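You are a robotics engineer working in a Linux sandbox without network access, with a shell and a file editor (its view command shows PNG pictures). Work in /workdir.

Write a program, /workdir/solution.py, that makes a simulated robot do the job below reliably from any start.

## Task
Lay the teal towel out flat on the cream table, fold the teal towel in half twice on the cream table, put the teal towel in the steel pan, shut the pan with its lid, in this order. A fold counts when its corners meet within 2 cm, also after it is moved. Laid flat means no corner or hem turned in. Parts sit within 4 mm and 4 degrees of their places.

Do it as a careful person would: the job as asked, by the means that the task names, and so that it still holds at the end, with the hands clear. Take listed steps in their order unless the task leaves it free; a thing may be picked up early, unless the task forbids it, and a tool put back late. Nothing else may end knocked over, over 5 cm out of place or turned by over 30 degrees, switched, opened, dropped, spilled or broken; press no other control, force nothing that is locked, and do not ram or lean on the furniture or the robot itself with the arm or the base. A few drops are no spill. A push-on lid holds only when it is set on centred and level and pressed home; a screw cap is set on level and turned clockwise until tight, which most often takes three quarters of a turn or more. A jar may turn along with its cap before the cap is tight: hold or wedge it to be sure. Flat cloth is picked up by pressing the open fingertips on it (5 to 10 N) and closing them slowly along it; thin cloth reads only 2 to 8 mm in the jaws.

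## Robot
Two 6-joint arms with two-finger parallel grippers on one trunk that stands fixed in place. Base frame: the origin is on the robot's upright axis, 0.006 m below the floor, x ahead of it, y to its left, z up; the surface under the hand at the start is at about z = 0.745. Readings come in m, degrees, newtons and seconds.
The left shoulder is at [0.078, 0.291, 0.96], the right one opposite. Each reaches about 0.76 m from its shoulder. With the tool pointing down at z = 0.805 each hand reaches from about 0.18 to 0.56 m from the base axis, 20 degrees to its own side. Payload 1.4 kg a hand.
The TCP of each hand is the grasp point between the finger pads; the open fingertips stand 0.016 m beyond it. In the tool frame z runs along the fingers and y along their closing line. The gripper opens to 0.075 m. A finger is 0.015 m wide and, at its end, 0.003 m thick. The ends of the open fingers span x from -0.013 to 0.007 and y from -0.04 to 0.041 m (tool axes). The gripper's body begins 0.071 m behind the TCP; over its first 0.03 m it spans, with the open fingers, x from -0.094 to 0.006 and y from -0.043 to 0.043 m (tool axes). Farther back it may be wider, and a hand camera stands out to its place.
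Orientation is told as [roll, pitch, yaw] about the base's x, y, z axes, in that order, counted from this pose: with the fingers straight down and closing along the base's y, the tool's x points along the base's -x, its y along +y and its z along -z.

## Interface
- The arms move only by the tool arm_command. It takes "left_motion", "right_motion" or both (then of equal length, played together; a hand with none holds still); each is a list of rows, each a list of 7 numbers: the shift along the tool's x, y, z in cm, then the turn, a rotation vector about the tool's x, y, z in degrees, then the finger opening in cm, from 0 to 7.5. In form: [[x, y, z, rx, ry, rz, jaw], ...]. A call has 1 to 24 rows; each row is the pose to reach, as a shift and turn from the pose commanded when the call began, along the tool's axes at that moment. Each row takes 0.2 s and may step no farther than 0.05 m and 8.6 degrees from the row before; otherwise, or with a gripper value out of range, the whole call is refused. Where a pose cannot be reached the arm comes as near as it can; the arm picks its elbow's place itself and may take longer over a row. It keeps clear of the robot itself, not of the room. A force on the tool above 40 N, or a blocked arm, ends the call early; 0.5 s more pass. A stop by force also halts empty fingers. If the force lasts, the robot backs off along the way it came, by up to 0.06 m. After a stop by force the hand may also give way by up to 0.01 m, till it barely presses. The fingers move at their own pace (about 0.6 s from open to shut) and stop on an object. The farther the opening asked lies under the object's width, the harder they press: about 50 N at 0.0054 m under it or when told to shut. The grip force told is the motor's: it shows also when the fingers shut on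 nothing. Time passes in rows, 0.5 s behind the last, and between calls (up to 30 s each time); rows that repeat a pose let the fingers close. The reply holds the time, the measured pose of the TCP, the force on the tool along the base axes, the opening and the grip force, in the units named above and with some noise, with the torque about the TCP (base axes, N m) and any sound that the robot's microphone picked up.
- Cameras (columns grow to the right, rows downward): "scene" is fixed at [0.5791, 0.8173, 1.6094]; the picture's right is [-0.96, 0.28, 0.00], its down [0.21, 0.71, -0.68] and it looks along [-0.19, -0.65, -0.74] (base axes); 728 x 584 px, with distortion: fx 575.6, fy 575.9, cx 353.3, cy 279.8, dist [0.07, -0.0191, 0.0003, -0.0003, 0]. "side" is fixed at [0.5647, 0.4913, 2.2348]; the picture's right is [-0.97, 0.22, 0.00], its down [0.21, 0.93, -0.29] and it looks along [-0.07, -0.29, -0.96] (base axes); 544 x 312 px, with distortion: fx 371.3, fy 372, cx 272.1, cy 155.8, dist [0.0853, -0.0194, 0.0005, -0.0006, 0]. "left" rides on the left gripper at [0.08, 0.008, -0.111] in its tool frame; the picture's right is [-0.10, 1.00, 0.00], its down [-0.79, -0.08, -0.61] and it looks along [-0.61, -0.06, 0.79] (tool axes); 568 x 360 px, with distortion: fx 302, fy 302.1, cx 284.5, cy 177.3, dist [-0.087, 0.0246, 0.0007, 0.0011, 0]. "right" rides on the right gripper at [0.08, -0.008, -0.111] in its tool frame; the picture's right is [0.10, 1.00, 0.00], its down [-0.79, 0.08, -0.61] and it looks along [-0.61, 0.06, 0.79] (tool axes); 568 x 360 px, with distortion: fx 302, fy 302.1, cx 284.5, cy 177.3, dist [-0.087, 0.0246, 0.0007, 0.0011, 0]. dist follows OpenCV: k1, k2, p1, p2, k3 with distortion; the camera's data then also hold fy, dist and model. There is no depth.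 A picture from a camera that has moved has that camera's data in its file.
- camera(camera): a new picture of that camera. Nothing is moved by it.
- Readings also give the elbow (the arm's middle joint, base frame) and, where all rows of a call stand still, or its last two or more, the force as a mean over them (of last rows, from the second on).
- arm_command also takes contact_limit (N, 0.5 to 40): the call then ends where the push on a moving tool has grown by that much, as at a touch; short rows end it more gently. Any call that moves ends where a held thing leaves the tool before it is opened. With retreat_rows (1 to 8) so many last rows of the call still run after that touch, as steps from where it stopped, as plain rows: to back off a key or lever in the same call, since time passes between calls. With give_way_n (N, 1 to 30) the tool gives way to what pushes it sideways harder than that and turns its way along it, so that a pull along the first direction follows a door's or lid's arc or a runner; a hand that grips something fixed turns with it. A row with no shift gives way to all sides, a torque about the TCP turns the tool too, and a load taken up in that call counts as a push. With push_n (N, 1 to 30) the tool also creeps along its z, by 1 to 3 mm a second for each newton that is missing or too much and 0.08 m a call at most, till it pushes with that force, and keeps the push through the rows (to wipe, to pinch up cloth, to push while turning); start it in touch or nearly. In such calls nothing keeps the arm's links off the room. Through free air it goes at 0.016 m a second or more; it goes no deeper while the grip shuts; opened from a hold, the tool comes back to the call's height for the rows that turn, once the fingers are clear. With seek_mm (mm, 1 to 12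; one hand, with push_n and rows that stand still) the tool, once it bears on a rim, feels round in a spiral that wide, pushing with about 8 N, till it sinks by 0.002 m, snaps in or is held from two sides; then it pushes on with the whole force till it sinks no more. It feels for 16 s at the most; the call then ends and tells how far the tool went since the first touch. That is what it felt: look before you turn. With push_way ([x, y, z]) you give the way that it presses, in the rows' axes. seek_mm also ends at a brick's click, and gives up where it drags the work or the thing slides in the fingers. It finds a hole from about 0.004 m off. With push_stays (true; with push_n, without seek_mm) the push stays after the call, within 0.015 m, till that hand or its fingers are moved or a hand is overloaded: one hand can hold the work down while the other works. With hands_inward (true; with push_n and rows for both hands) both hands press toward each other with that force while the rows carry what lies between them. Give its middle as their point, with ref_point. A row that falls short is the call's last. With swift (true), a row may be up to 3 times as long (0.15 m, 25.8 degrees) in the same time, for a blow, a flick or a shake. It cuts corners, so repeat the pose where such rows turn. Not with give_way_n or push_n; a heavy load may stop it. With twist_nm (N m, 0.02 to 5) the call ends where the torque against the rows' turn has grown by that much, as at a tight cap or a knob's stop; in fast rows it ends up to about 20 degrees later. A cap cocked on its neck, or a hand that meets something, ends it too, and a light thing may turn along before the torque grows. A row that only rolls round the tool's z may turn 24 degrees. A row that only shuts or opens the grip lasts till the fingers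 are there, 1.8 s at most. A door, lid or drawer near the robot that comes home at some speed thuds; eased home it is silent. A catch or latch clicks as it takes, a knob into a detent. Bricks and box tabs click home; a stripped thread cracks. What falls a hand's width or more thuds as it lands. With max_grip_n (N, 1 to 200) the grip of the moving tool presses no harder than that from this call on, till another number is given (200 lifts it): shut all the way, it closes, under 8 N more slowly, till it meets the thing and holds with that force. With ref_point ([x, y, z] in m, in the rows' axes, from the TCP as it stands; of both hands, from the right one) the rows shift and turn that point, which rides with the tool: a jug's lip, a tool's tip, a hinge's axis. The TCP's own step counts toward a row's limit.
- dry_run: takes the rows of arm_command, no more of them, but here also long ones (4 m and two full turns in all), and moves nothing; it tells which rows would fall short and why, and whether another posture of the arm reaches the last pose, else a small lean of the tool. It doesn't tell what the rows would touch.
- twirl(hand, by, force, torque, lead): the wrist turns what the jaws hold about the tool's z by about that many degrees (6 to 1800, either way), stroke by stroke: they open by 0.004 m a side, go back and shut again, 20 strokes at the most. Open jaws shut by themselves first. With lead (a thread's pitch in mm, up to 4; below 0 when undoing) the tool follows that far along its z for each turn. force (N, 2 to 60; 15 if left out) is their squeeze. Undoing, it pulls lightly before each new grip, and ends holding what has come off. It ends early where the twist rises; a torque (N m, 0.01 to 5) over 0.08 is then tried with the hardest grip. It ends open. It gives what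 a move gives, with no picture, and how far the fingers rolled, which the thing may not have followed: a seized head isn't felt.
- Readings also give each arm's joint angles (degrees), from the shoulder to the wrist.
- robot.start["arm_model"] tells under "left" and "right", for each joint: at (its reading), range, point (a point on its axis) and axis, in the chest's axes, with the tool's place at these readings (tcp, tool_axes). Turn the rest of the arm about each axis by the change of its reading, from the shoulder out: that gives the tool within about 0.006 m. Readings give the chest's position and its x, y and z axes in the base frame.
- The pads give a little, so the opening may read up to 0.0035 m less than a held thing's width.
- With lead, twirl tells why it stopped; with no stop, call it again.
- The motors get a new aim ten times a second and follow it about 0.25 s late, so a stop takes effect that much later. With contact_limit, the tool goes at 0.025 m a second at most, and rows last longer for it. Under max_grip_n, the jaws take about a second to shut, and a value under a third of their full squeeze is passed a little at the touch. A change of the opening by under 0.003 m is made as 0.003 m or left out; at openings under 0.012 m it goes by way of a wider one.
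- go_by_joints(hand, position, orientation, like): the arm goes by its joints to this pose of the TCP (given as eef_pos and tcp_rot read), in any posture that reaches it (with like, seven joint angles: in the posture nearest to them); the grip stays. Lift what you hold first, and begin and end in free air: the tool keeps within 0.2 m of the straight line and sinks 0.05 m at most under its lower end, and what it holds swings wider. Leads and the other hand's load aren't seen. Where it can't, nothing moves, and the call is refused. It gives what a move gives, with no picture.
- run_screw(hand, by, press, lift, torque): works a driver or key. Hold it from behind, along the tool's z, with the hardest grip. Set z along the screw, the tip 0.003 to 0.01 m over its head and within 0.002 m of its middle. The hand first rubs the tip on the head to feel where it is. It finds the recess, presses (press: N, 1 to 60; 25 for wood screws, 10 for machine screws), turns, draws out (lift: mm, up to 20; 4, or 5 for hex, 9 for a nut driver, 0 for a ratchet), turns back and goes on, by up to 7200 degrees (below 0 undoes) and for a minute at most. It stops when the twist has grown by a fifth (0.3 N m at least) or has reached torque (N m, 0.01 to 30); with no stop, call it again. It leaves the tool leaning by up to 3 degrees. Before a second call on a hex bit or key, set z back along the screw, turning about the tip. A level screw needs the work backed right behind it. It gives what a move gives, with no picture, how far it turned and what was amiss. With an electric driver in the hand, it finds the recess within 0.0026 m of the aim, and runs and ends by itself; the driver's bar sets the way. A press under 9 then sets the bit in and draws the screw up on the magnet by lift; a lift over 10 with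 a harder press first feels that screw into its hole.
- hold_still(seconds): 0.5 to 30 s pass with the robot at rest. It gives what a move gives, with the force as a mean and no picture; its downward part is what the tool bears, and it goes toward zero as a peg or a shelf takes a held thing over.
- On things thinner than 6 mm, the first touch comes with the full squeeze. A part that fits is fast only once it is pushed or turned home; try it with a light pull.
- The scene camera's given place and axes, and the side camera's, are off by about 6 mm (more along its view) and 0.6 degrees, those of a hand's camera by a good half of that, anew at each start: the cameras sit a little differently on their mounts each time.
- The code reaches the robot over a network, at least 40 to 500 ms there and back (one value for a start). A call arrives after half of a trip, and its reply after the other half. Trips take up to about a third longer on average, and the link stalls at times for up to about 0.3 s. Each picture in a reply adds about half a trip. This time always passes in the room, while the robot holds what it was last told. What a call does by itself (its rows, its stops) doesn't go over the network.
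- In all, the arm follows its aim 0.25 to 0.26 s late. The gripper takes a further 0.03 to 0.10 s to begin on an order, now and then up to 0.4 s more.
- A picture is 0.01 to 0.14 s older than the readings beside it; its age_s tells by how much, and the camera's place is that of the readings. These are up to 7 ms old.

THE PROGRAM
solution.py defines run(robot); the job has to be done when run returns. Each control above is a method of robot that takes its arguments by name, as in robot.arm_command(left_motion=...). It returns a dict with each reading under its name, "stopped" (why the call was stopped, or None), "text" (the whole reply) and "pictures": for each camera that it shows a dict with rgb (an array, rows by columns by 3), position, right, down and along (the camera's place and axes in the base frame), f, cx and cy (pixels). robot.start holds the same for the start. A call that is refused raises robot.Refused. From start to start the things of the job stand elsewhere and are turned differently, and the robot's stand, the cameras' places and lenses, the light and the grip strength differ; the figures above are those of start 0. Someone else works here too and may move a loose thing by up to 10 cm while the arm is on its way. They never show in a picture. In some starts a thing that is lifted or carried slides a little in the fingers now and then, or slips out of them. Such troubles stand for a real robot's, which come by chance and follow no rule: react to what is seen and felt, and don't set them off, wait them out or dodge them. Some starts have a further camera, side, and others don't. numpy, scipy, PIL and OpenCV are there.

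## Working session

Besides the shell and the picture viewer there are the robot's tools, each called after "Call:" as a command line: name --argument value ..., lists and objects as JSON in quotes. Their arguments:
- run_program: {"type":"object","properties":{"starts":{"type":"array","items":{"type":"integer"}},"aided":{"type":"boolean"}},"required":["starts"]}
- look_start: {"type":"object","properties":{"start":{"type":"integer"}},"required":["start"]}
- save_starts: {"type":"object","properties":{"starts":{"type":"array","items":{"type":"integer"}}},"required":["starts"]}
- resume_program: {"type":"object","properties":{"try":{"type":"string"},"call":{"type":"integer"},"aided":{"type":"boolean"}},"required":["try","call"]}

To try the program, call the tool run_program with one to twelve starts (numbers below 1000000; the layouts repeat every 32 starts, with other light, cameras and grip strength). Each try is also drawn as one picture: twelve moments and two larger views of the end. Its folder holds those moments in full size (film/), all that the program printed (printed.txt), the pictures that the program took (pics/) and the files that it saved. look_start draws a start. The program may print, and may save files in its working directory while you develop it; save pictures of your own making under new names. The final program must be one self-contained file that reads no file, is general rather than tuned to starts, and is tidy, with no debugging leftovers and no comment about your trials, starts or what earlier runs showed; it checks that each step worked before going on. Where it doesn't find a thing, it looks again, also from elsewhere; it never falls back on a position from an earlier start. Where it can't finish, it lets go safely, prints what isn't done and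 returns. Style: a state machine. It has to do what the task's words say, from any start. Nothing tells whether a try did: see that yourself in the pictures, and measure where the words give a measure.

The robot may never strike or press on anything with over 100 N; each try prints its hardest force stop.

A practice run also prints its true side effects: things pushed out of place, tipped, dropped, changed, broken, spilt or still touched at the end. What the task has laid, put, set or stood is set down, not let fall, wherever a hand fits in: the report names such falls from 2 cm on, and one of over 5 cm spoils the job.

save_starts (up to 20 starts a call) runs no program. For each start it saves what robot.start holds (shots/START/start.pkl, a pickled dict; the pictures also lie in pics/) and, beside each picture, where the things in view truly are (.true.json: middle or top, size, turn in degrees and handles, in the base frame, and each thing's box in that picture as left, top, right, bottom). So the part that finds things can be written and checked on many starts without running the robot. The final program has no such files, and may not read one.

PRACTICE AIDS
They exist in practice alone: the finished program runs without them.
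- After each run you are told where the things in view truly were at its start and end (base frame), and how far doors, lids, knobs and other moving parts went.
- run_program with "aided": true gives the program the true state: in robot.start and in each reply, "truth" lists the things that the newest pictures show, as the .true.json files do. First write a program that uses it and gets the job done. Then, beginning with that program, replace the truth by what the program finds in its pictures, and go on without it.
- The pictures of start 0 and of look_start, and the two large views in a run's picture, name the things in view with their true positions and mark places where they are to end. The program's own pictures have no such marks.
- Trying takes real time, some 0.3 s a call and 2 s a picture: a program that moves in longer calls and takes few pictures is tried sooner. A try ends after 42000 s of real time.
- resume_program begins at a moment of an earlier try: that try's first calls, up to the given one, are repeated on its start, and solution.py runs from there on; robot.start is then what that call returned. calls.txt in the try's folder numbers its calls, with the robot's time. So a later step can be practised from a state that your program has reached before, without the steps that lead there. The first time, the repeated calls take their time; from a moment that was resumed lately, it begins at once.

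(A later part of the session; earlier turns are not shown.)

Call:
run_program --starts '[2000,2001,2002,2003,2004,2005,2006,2007,2008,2009,2010,2011]'

```text
start 2000: the program ran to its end; ended at 1159 s after 694 calls; force stops 1, the hardest at 40 N; side effects: none; picture: runs/124_start2000/film.png
truly, at the start (base frame, m): teal towel middle [0.424, -0.037, 0.76], its own corners [[0.522, -0.009, 0.741], [0.395, -0.115, 0.74], [0.477, -0.102, 0.757], [0.356, 0.097, 0.74]], 25% lying open; cream table top [0.504, -0.022, 0.737], turned -89.0 degrees; steel pan top [0.384, -0.343, 0.741], turned 87.0 degrees; steel pan middle [0.384, -0.343, 0.767], turned 87.0 degrees; clear pan lid middle [0.496, 0.428, 0.757], turned -89.0 degrees
truly, at the end (base frame, m): teal towel middle [0.385, -0.348, 0.754], its own corners [[0.264, -0.402, 0.76], [0.276, -0.417, 0.749], [0.279, -0.413, 0.744], [0.278, -0.406, 0.762]], 25% lying open; cream table top [0.504, -0.022, 0.737], turned -89.0 degrees; steel pan top [0.383, -0.35, 0.741], turned 87.0 degrees; steel pan middle [0.383, -0.35, 0.767], turned 87.0 degrees; clear pan lid middle [0.384, -0.35, 0.809], turned -93.0 degrees
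447 s, TAKE_TAIL: something slipped out of the fingers
881 s, CHECK_FOLD: the corners lie within 18 mm
926 s, CHECK_FOLD: the corners lie within 19 mm
997 s, CHECK_PAN: the corners lie within 19 mm

start 2001: the program ran to its end; ended at 1343 s after 765 calls; force stops 0; side effects: none; picture: runs/124_start2001/film.png
truly, at the start (base frame, m): teal towel middle [0.336, -0.296, 0.756], its own corners [[0.433, -0.341, 0.739], [0.284, -0.346, 0.743], [0.339, -0.367, 0.77], [0.369, -0.147, 0.736]], 26% lying open; steel pan top [0.042, -0.555, 0.737], turned -88.0 degrees; steel pan middle [0.042, -0.555, 0.763], turned -88.0 degrees; clear pan lid middle [0.659, -0.158, 0.753], turned -60.0 degrees
truly, at the end (base frame, m): teal towel middle [0.063, -0.572, 0.749], its own corners [[0.17, -0.645, 0.75], [0.172, -0.641, 0.758], [0.161, -0.636, 0.763], [0.165, -0.649, 0.74]], 26% lying open; cream table top [0.335, -0.346, 0.733], turned -144.0 degrees; steel pan middle [0.058, -0.56, 0.763], turned -88.0 degrees; clear pan lid middle [0.058, -0.559, 0.805], turned -88.0 degrees
108 s, CLEAR_SITE: something slipped out of the fingers
172 s, CLEAR_SITE: the fingers missed the lid's knob
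320 s, TAKE_TAIL: something slipped out of the fingers
588 s, LAY_OUT: the hands don't hold a long side
1086 s, CHECK_FOLD: the corners lie within 9 mm
1159 s, CHECK_PAN: the corners lie within 13 mm

start 2002: the program ran to its end; ended at 727 s after 431 calls; force stops 0; side effects: none; picture: runs/124_start2002/film.png
truly, at the start (base frame, m): teal towel middle [0.374, -0.101, 0.754], its own corners [[0.48, -0.064, 0.737], [0.379, -0.18, 0.743], [0.397, -0.125, 0.791], [0.293, 0.019, 0.734]], 27% lying open; cream table top [0.498, -0.192, 0.732], turned -102.0 degrees; steel pan top [0.407, -0.546, 0.735], turned -73.0 degrees; steel pan middle [0.407, -0.546, 0.761], turned -73.0 degrees; clear pan lid middle [0.463, 0.158, 0.751], turned 169.0 degrees
truly, at the end (base frame, m): teal towel middle [0.41, -0.548, 0.748], its own corners [[0.534, -0.571, 0.746], [0.537, -0.58, 0.751], [0.53, -0.565, 0.761], [0.534, -0.569, 0.738]], 26% lying open; cream table top [0.498, -0.192, 0.732], turned -102.0 degrees; steel pan top [0.409, -0.547, 0.735], turned -73.0 degrees; steel pan middle [0.409, -0.547, 0.761], turned -73.0 degrees; clear pan lid middle [0.41, -0.546, 0.803], turned -73.0 degrees
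429 s, CHECK_FOLD: the corners lie within 14 mm
474 s, STOW: the fingers didn't get hold of all layers
504 s, CHECK_FOLD: the corners lie within 10 mm
573 s, CHECK_PAN: the corners lie within 19 mm

start 2003: the program ran to its end; ended at 767 s after 430 calls; force stops 0; side effects: none; picture: runs/124_start2003/film.png
truly, at the start (base frame, m): teal towel middle [0.554, 0.051, 0.752], its own corners [[0.626, 0.132, 0.736], [0.586, -0.028, 0.733], [0.608, 0.03, 0.779], [0.424, 0.121, 0.733]], 26% lying open; cream table top [0.609, 0.058, 0.73], turned -92.0 degrees; steel pan top [0.54, -0.322, 0.734], turned -108.0 degrees; steel pan middle [0.54, -0.322, 0.76], turned -108.0 degrees; clear pan lid middle [0.523, 0.428, 0.75], turned -3.0 degrees
truly, at the end (base frame, m): teal towel middle [0.525, -0.332, 0.75], its own corners [[0.409, -0.362, 0.756], [0.418, -0.373, 0.744], [0.414, -0.372, 0.737], [0.414, -0.362, 0.763]], 23% lying open; cream table top [0.609, 0.058, 0.73], turned -92.0 degrees; steel pan top [0.526, -0.324, 0.734], turned -105.0 degrees; steel pan middle [0.526, -0.324, 0.76], turned -105.0 degrees; clear pan lid middle [0.525, -0.322, 0.802], turned 75.0 degrees
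420 s, CHECK_FOLD: the corners lie within 14 mm
469 s, CHECK_FOLD: the corners lie within 14 mm
539 s, CHECK_PAN: the corners lie within 14 mm
602 s, SHUT_PAN: the fingers missed the lid's knob

start 2004: the program ran to its end; ended at 657 s after 372 calls; force stops 0; side effects: none; picture: runs/124_start2004/film.png
truly, at the start (base frame, m): teal towel middle [0.309, -0.219, 0.769], its own corners [[0.416, -0.206, 0.752], [0.279, -0.295, 0.75], [0.337, -0.26, 0.805], [0.258, -0.082, 0.75]], 26% lying open; cream table top [0.395, -0.279, 0.747], turned -121.0 degrees; steel pan top [0.246, -0.555, 0.751], turned 136.0 degrees; steel pan middle [0.246, -0.555, 0.777], turned 136.0 degrees; clear pan lid middle [0.519, 0.065, 0.767], turned 121.0 degrees
truly, at the end (base frame, m): teal towel middle [0.261, -0.554, 0.763], its own corners [[0.373, -0.532, 0.779], [0.386, -0.524, 0.755], [0.392, -0.534, 0.762], [0.39, -0.531, 0.768]], 26% lying open; cream table top [0.395, -0.279, 0.747], turned -121.0 degrees; steel pan top [0.253, -0.555, 0.751], turned 136.0 degrees; steel pan middle [0.253, -0.555, 0.777], turned 136.0 degrees; clear pan lid middle [0.252, -0.555, 0.819], turned 136.0 degrees
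409 s, CHECK_FOLD: the corners lie within 14 mm
481 s, CHECK_PAN: the corners lie within 19 mm

start 2005: the program ran to its end; ended at 2350 s after 1266 calls; force stops 0; side effects: none; picture: runs/124_start2005/film.png
truly, at the start (base frame, m): teal towel middle [0.375, -0.329, 0.759], its own corners [[0.482, -0.347, 0.742], [0.324, -0.393, 0.74], [0.391, -0.377, 0.795], [0.366, -0.183, 0.74]], 26% lying open; cream table top [0.44, -0.412, 0.737], turned -138.0 degrees; steel pan top [0.119, -0.654, 0.741], turned 73.0 degrees; steel pan middle [0.119, -0.654, 0.767], turned 73.0 degrees; clear pan lid middle [0.648, -0.107, 0.757], turned 59.0 degrees
truly, at the end (base frame, m): teal towel middle [0.115, -0.67, 0.753], its own corners [[0.196, -0.775, 0.745], [0.189, -0.757, 0.769], [0.201, -0.763, 0.764], [0.202, -0.768, 0.75]], 27% lying open; cream table top [0.44, -0.412, 0.737], turned -138.0 degrees; steel pan top [0.12, -0.659, 0.741], turned 73.0 degrees; steel pan middle [0.12, -0.659, 0.767], turned 73.0 degrees; clear pan lid middle [0.12, -0.661, 0.809], turned -107.0 degrees
820 s, FOLD_AGAIN: the towel lies out of reach for the second fold
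852 s, FOLD_AGAIN: the towel lies out of reach for the second fold
981 s, FOLD_ONCE: the towel isn't where it was expected
1217 s, CHECK_FOLD: the corners lie within 17 mm
1269 s, STOW: the fingers didn't get hold of all layers
1305 s, CHECK_FOLD: the corners lie within 18 mm
1380 s, CHECK_PAN: the corners lie within 20 mm
1773 s, LAY_OUT: something slipped out of the fingers
2100 s, CHECK_FOLD: the corners lie within 13 mm
2176 s, CHECK_PAN: the corners lie within 19 mm

start 2006: the program ran to its end; ended at 2470 s after 1411 calls; force stops 1, the hardest at 40 N; side effects: none; picture: runs/124_start2006/film.png
truly, at the start (base frame, m): teal towel middle [0.382, -0.055, 0.752], its own corners [[0.438, 0.035, 0.734], [0.421, -0.129, 0.734], [0.436, -0.069, 0.787], [0.243, 0.002, 0.734]], 27% lying open; cream table top [0.531, -0.041, 0.731], turned -84.0 degrees; steel pan top [0.553, -0.374, 0.735], turned 149.0 degrees; steel pan middle [0.553, -0.374, 0.761], turned 149.0 degrees; clear pan lid middle [0.56, 0.263, 0.751], turned 95.0 degrees
truly, at the end (base frame, m): teal towel middle [0.576, -0.372, 0.746], its own corners [[0.676, -0.315, 0.761], [0.689, -0.311, 0.74], [0.687, -0.31, 0.747], [0.694, -0.314, 0.752]], 27% lying open; cream table top [0.531, -0.041, 0.731], turned -84.0 degrees; steel pan top [0.564, -0.376, 0.735], turned 148.0 degrees; steel pan middle [0.564, -0.376, 0.761], turned 148.0 degrees; clear pan lid middle [0.566, -0.375, 0.803], turned 148.0 degrees
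84 s, CLEAR_SITE: the fingers missed the lid's knob
584 s, CHECK_FOLD: the corners lie within 18 mm
622 s, STOW: the fingers didn't get hold of all layers
660 s, CHECK_FOLD: the corners lie within 18 mm
730 s, CHECK_PAN: the corners lie within 21 mm
1135 s, TAKE_TAIL: something slipped out of the fingers
1488 s, CHECK_FOLD: the corners lie within 18 mm
1556 s, CHECK_PAN: the corners lie within 36 mm
2122 s, CHECK_FOLD: the corners lie within 14 mm
2160 s, STOW: the fingers didn't get hold of all layers
2198 s, CHECK_FOLD: the corners lie within 13 mm
2271 s, CHECK_PAN: the corners lie within 19 mm

start 2007: the program ran to its end; ended at 7888 s after 4697 calls; force stops 0; side effects: none; picture: runs/124_start2007/film.png
truly, at the start (base frame, m): teal towel middle [0.31, -0.004, 0.771], its own corners [[0.375, 0.079, 0.753], [0.34, -0.083, 0.752], [0.366, -0.021, 0.801], [0.176, 0.063, 0.752]], 26% lying open; cream table top [0.473, -0.051, 0.749], turned -90.0 degrees; steel pan top [0.37, -0.416, 0.753], turned -87.0 degrees; steel pan middle [0.37, -0.416, 0.779], turned -87.0 degrees; clear pan lid middle [0.46, 0.363, 0.769], turned 90.0 degrees
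truly, at the end (base frame, m): teal towel middle [0.367, -0.418, 0.764], its own corners [[0.28, -0.503, 0.777], [0.282, -0.508, 0.756], [0.279, -0.51, 0.761], [0.267, -0.51, 0.764]], 26% lying open; cream table top [0.473, -0.051, 0.749], turned -90.0 degrees; steel pan top [0.368, -0.425, 0.753], turned -85.0 degrees; steel pan middle [0.368, -0.425, 0.779], turned -85.0 degrees; clear pan lid middle [0.367, -0.424, 0.821], turned 95.0 degrees
88 s, CLEAR_SITE: the fingers missed the lid's knob
2119 s, CHECK_FOLD: the corners lie within 15 mm
2155 s, CHECK_FOLD: the corners lie within 15 mm
2217 s, CHECK_PAN: the towel has come unfolded
2445 s, LAY_OUT: something slipped out of the fingers
2996 s, LAY_OUT: something slipped out of the fingers
4096 s, LAY_OUT: something slipped out of the fingers
4585 s, CHECK_FOLD: the corners lie within 20 mm
5150 s, CHECK_FOLD: the corners lie within 17 mm
5199 s, CHECK_FOLD: the corners lie within 16 mm
5259 s, CHECK_PAN: the towel has come unfolded
5537 s, LAY_OUT: something slipped out of the fingers
6200 s, TAKE_FLAP: the towel isn't where it was expected
7187 s, CHECK_FOLD: the corners lie within 20 mm
7569 s, CHECK_FOLD: the corners lie within 19 mm
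7606 s, CHECK_FOLD: the corners lie within 17 mm
7673 s, CHECK_PAN: the corners lie within 18 mm
7730 s, SHUT_PAN: something slipped out of the fingers

start 2008: the program ran to its end; ended at 8034 s after 4257 calls; force stops 5, the hardest at 40 N; side effects: none; picture: runs/124_start2008/film.png
truly, at the start (base frame, m): teal towel middle [0.437, -0.075, 0.752], its own corners [[0.529, -0.014, 0.738], [0.459, -0.146, 0.743], [0.478, -0.098, 0.774], [0.329, 0.025, 0.734]], 27% lying open; cream table top [0.542, -0.101, 0.731], turned -96.0 degrees; steel pan top [0.54, -0.413, 0.735], turned 85.0 degrees; steel pan middle [0.54, -0.413, 0.761], turned 85.0 degrees; clear pan lid middle [0.543, 0.237, 0.751], turned 129.0 degrees
truly, at the end (base frame, m): teal towel middle [0.431, -0.008, 0.749], its own corners [[0.438, -0.176, 0.754], [0.406, 0.111, 0.739], [0.452, 0.143, 0.733], [0.465, -0.23, 0.736]], 32% lying open; cream table top [0.542, -0.101, 0.731], turned -96.0 degrees; steel pan top [0.539, -0.413, 0.735], turned 85.0 degrees; steel pan middle [0.539, -0.413, 0.761], turned 85.0 degrees; clear pan lid middle [0.416, 0.407, 0.751], turned 84.0 degrees
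470 s, CHECK_FOLD: the corners lie within 17 mm
512 s, CHECK_FOLD: the corners lie within 17 mm
587 s, CHECK_PAN: the corners lie within 20 mm
787 s, LAY_OUT: something slipped out of the fingers
1715 s, CHECK_FOLD: the corners lie within 17 mm
1757 s, CHECK_FOLD: the corners lie within 20 mm
2174 s, CHECK_FOLD: the corners lie within 29 mm
2545 s, CHECK_FOLD: the corners lie within 16 mm
2587 s, CHECK_FOLD: the corners lie within 18 mm
2657 s, CHECK_PAN: the towel has come unfolded
3290 s, STRETCH: the hands don't get hold of opposite corners
3888 s, CHECK_FOLD: the corners lie within 21 mm
3929 s, TAKE_TAIL: something slipped out of the fingers
4988 s, CHECK_FOLD: the corners lie within 22 mm
5540 s, CHECK_FOLD: the corners lie within 22 mm
6215 s, CHECK_FOLD: the corners lie within 14 mm
6285 s, CHECK_PAN: the towel has come unfolded
6720 s, CHECK_FOLD: the corners lie within 22 mm
6759 s, TAKE_TAIL: something slipped out of the fingers
7168 s, CHECK_FOLD: the corners lie within 21 mm
Not done: lay the towel out flat and fold it; fold it again; put it in the pan; shut the pan

start 2009: the program ran to its end; ended at 8046 s after 4019 calls; force stops 0; side effects: none; picture: runs/124_start2009/film.png
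truly, at the start (base frame, m): teal towel middle [0.34, 0.313, 0.764], its own corners [[0.427, 0.368, 0.745], [0.335, 0.225, 0.743], [0.412, 0.258, 0.758], [0.233, 0.418, 0.744]], 25% lying open; cream table top [0.473, 0.337, 0.741], turned -76.0 degrees; steel pan top [0.468, -0.051, 0.745], turned -113.0 degrees; steel pan middle [0.468, -0.051, 0.771], turned -113.0 degrees; clear pan lid middle [0.347, 0.722, 0.761], turned -178.0 degrees
truly, at the end (base frame, m): teal towel middle [0.357, 0.299, 0.762], its own corners [[0.377, 0.487, 0.762], [0.35, 0.197, 0.743], [0.434, 0.096, 0.764], [0.359, 0.37, 0.744]], 28% lying open; cream table top [0.473, 0.337, 0.741], turned -76.0 degrees; steel pan top [0.566, -0.166, 0.745], turned -113.0 degrees; steel pan middle [0.566, -0.166, 0.771], turned -113.0 degrees; clear pan lid middle [0.159, 0.784, 0.761], turned 106.0 degrees
196 s, TAKE_TAIL: something slipped out of the fingers
455 s, HAND_OVER: an arm was held up on its way
860 s, CHECK_FOLD: the corners lie within 14 mm
915 s, CHECK_FOLD: the corners lie within 14 mm
986 s, CHECK_PAN: the corners lie within 24 mm
1148 s, STRETCH: something slipped out of the fingers
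1552 s, CHECK_FOLD: the corners lie within 22 mm
2068 s, LAY_OUT: something slipped out of the fingers
2577 s, TAKE_HEM: a part of the towel is out of reach
2852 s, TAKE_HEM: a part of the towel is out of reach
3289 s, TAKE_HEM: a part of the towel is out of reach
3857 s, TAKE_HEM: a part of the towel is out of reach
4556 s, TAKE_FLAP: a part of the towel is out of reach
4980 s, TAKE_HEM: a part of the towel is out of reach
5246 s, TAKE_HEM: the towel isn't where it was expected
5747 s, TAKE_HEM: a part of the towel is out of reach
6538 s, TAKE_TAIL: something slipped out of the fingers
6838 s, STRETCH: something slipped out of the fingers
7598 s, TAKE_HEM: a part of the towel is out of reach
7893 s, TAKE_HEM: a part of the towel is out of reach
Not done: lay the towel out flat and fold it; fold it again; put it in the pan; shut the pan

start 2010: the program ran to its end; ended at 962 s after 559 calls; force stops 1, the hardest at 40 N; side effects: none; picture: runs/124_start2010/film.png
truly, at the start (base frame, m): teal towel middle [0.387, -0.038, 0.761], its own corners [[0.438, 0.053, 0.743], [0.427, -0.109, 0.742], [0.454, -0.046, 0.79], [0.241, 0.007, 0.742]], 26% lying open; cream table top [0.527, -0.069, 0.739], turned -89.0 degrees; steel pan top [0.502, -0.488, 0.743], turned 124.0 degrees; steel pan middle [0.502, -0.488, 0.769], turned 124.0 degrees; clear pan lid middle [0.529, 0.396, 0.759], turned -90.0 degrees
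truly, at the end (base frame, m): teal towel middle [0.497, -0.495, 0.755], its own corners [[0.621, -0.475, 0.751], [0.628, -0.484, 0.759], [0.613, -0.491, 0.768], [0.621, -0.493, 0.746]], 26% lying open; cream table top [0.527, -0.069, 0.739], turned -89.0 degrees; steel pan top [0.491, -0.496, 0.743], turned 125.0 degrees; steel pan middle [0.491, -0.496, 0.769], turned 125.0 degrees; clear pan lid middle [0.49, -0.496, 0.811], turned -55.0 degrees
613 s, CHECK_FOLD: the corners lie within 19 mm
665 s, STOW: the fingers didn't get hold of all layers
695 s, CHECK_FOLD: the corners lie within 15 mm
768 s, CHECK_PAN: the corners lie within 16 mm
791 s, FETCH_LID: the fingers missed the lid's knob

start 2011: the program ran to its end; ended at 713 s after 410 calls; force stops 0; side effects: none; picture: runs/124_start2011/film.png
truly, at the start (base frame, m): teal towel middle [0.54, 0.102, 0.762], its own corners [[0.628, 0.17, 0.747], [0.554, 0.024, 0.744], [0.562, 0.088, 0.807], [0.425, 0.194, 0.744]], 29% lying open; cream table top [0.622, 0.024, 0.741], turned -99.0 degrees; steel pan top [0.422, -0.379, 0.745], turned 180.0 degrees; steel pan middle [0.422, -0.379, 0.771], turned 180.0 degrees; clear pan lid middle [0.605, 0.461, 0.761], turned 82.0 degrees
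truly, at the end (base frame, m): teal towel middle [0.427, -0.368, 0.758], its own corners [[0.365, -0.254, 0.761], [0.358, -0.261, 0.754], [0.362, -0.26, 0.748], [0.37, -0.265, 0.767]], 26% lying open; cream table top [0.622, 0.024, 0.741], turned -99.0 degrees; steel pan top [0.422, -0.37, 0.745], turned 180.0 degrees; steel pan middle [0.422, -0.37, 0.771], turned 180.0 degrees; clear pan lid middle [0.423, -0.369, 0.813], turned 0.0 degrees
446 s, CHECK_FOLD: the corners lie within 13 mm
493 s, CHECK_FOLD: the corners lie within 12 mm
565 s, CHECK_PAN: the corners lie within 14 mm
```

```bash
cd /workdir; N=$(ls runs | tail -1 | cut -c1-3); cat > dev/pr.sh <<'E'
for r in $(ls /workdir/runs | grep "^$1_"); do echo "$r: $(sed -E 's/ s, / /; s/the corners lie within //; s/ mm//; s/CHECK_FOLD:/F/; s/CHECK_PAN:/P/; s/the (fingers|hands|towel) //' /workdir/runs/$r/printed.txt | cut -c1-48 | tr '\n' '|')"; done
E
bash dev/pr.sh $N; ls runs/$(ls runs | tail -1)
```

```text
124_start2000: 447 TAKE_TAIL: something slipped out of the fing|881 F 18|926 F 19|997 P 19|
124_start2001: 108 CLEAR_SITE: something slipped out of the fin|172 CLEAR_SITE: missed the lid's knob|320 TAKE_TAIL: something slipped out of the fing|588 LAY_OUT: don't hold a long side|1086 F 9|1159 P 13|
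124_start2002: 429 F 14|474 STOW: didn't get hold of all layers|504 F 10|573 P 19|
124_start2003: 420 F 14|469 F 14|539 P 14|602 SHUT_PAN: missed the lid's knob|
124_start2004: 409 F 14|481 P 19|
124_start2005: 820 FOLD_AGAIN: lies out of reach for the second|852 FOLD_AGAIN: lies out of reach for the second|981 FOLD_ONCE: isn't where it was expected|1217 F 17|1269 STOW: didn't get hold of all layers|1305 F 18|1380 P 20|1773 LAY_OUT: something slipped out of the finge|2100 F 13|2176 P 19|
124_start2006: 84 CLEAR_SITE: missed the lid's knob|584 F 18|622 STOW: didn't get hold of all layers|660 F 18|730 P 21|1135 TAKE_TAIL: something slipped out of the fin|1488 F 18|1556 P 36|2122 F 14|2160 STOW: didn't get hold of all layers|2198 F 13|2271 P 19|
124_start2007: 88 CLEAR_SITE: missed the lid's knob|2119 F 15|2155 F 15|2217 P has come unfolded|2445 LAY_OUT: something slipped out of the finge|2996 LAY_OUT: something slipped out of the finge|4096 LAY_OUT: something slipped out of the finge|4585 F 20|5150 F 17|5199 F 16|5259 P has come unfolded|5537 LAY_OUT: something slipped out of the finge|6200 TAKE_FLAP: isn't where it was expected|7187 F 20|7569 F 19|7606 F 17|7673 P 18|7730 SHUT_PAN: something slipped out of the fing|
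124_start2008: 470 F 17|512 F 17|587 P 20|787 LAY_OUT: something slipped out of the finger|1715 F 17|1757 F 20|2174 F 29|2545 F 16|2587 F 18|2657 P has come unfolded|3290 STRETCH: don't get hold of opposite corners|3888 F 21|3929 TAKE_TAIL: something slipped out of the fin|4988 F 22|5540 F 22|6215 F 14|6285 P has come unfolded|6720 F 22|6759 TAKE_TAIL: something slipped out of the fin|7168 F 21|Not done: lay out flat and fold it; fold it agai|
124_start2009: 196 TAKE_TAIL: something slipped out of the fing|455 HAND_OVER: an arm was held up on its way|860 F 14|915 F 14|986 P 24|1148 STRETCH: something slipped out of the finge|1552 F 22|2068 LAY_OUT: something slipped out of the finge|2577 TAKE_HEM: a part of is out of reach|2852 TAKE_HEM: a part of is out of reach|3289 TAKE_HEM: a part of is out of reach|3857 TAKE_HEM: a part of is out of reach|4556 TAKE_FLAP: a part of is out of reach|4980 TAKE_HEM: a part of is out of reach|5246 TAKE_HEM: isn't where it was expected|5747 TAKE_HEM: a part of is out of reach|6538 TAKE_TAIL: something slipped out of the fin|6838 STRETCH: something slipped out of the finge|7598 TAKE_HEM: a part of is out of reach|7893 TAKE_HEM: a part of is out of reach|Not done: lay out flat and fold it; fold it agai|
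124_start2010: 613 F 19|665 STOW: didn't get hold of all layers|695 F 15|768 P 16|791 FETCH_LID: missed the lid's knob|
124_start2011: 446 F 13|493 F 12|565 P 14|
calls.txt
film
film.png
pics
printed.txt
solution.py
```

```bash
cd /workdir; ls; ls -d tries/* 2>/dev/null | tail -20; cmp solution.py dev/solution_124.py && echo same; wc src/*.py
```

```text
__pycache__
dev
pics
runs
shots
solution.py
src
start0
same
    24    131    798 src/00_head.py
   200    967   7737 src/10_geometry.py
    94    457   4336 src/20_camera.py
   207   1336  11369 src/30_rigid.py
    64    452   3808 src/32_table.py
   140    902   7461 src/35_outline.py
    57    375   3181 src/37_stack.py
    92    480   4682 src/40_calibration.py
   243   1303  12049 src/50_body.py
   255   1511  13669 src/60_world.py
   280   1774  15257 src/70_cloth.py
   141    909   8034 src/72_bundle.py
    73    426   3782 src/74_pan.py
   321   1972  17460 src/75_lid.py
   641   3704  33302 src/80_job.py
  2832  16699 146925 total
```

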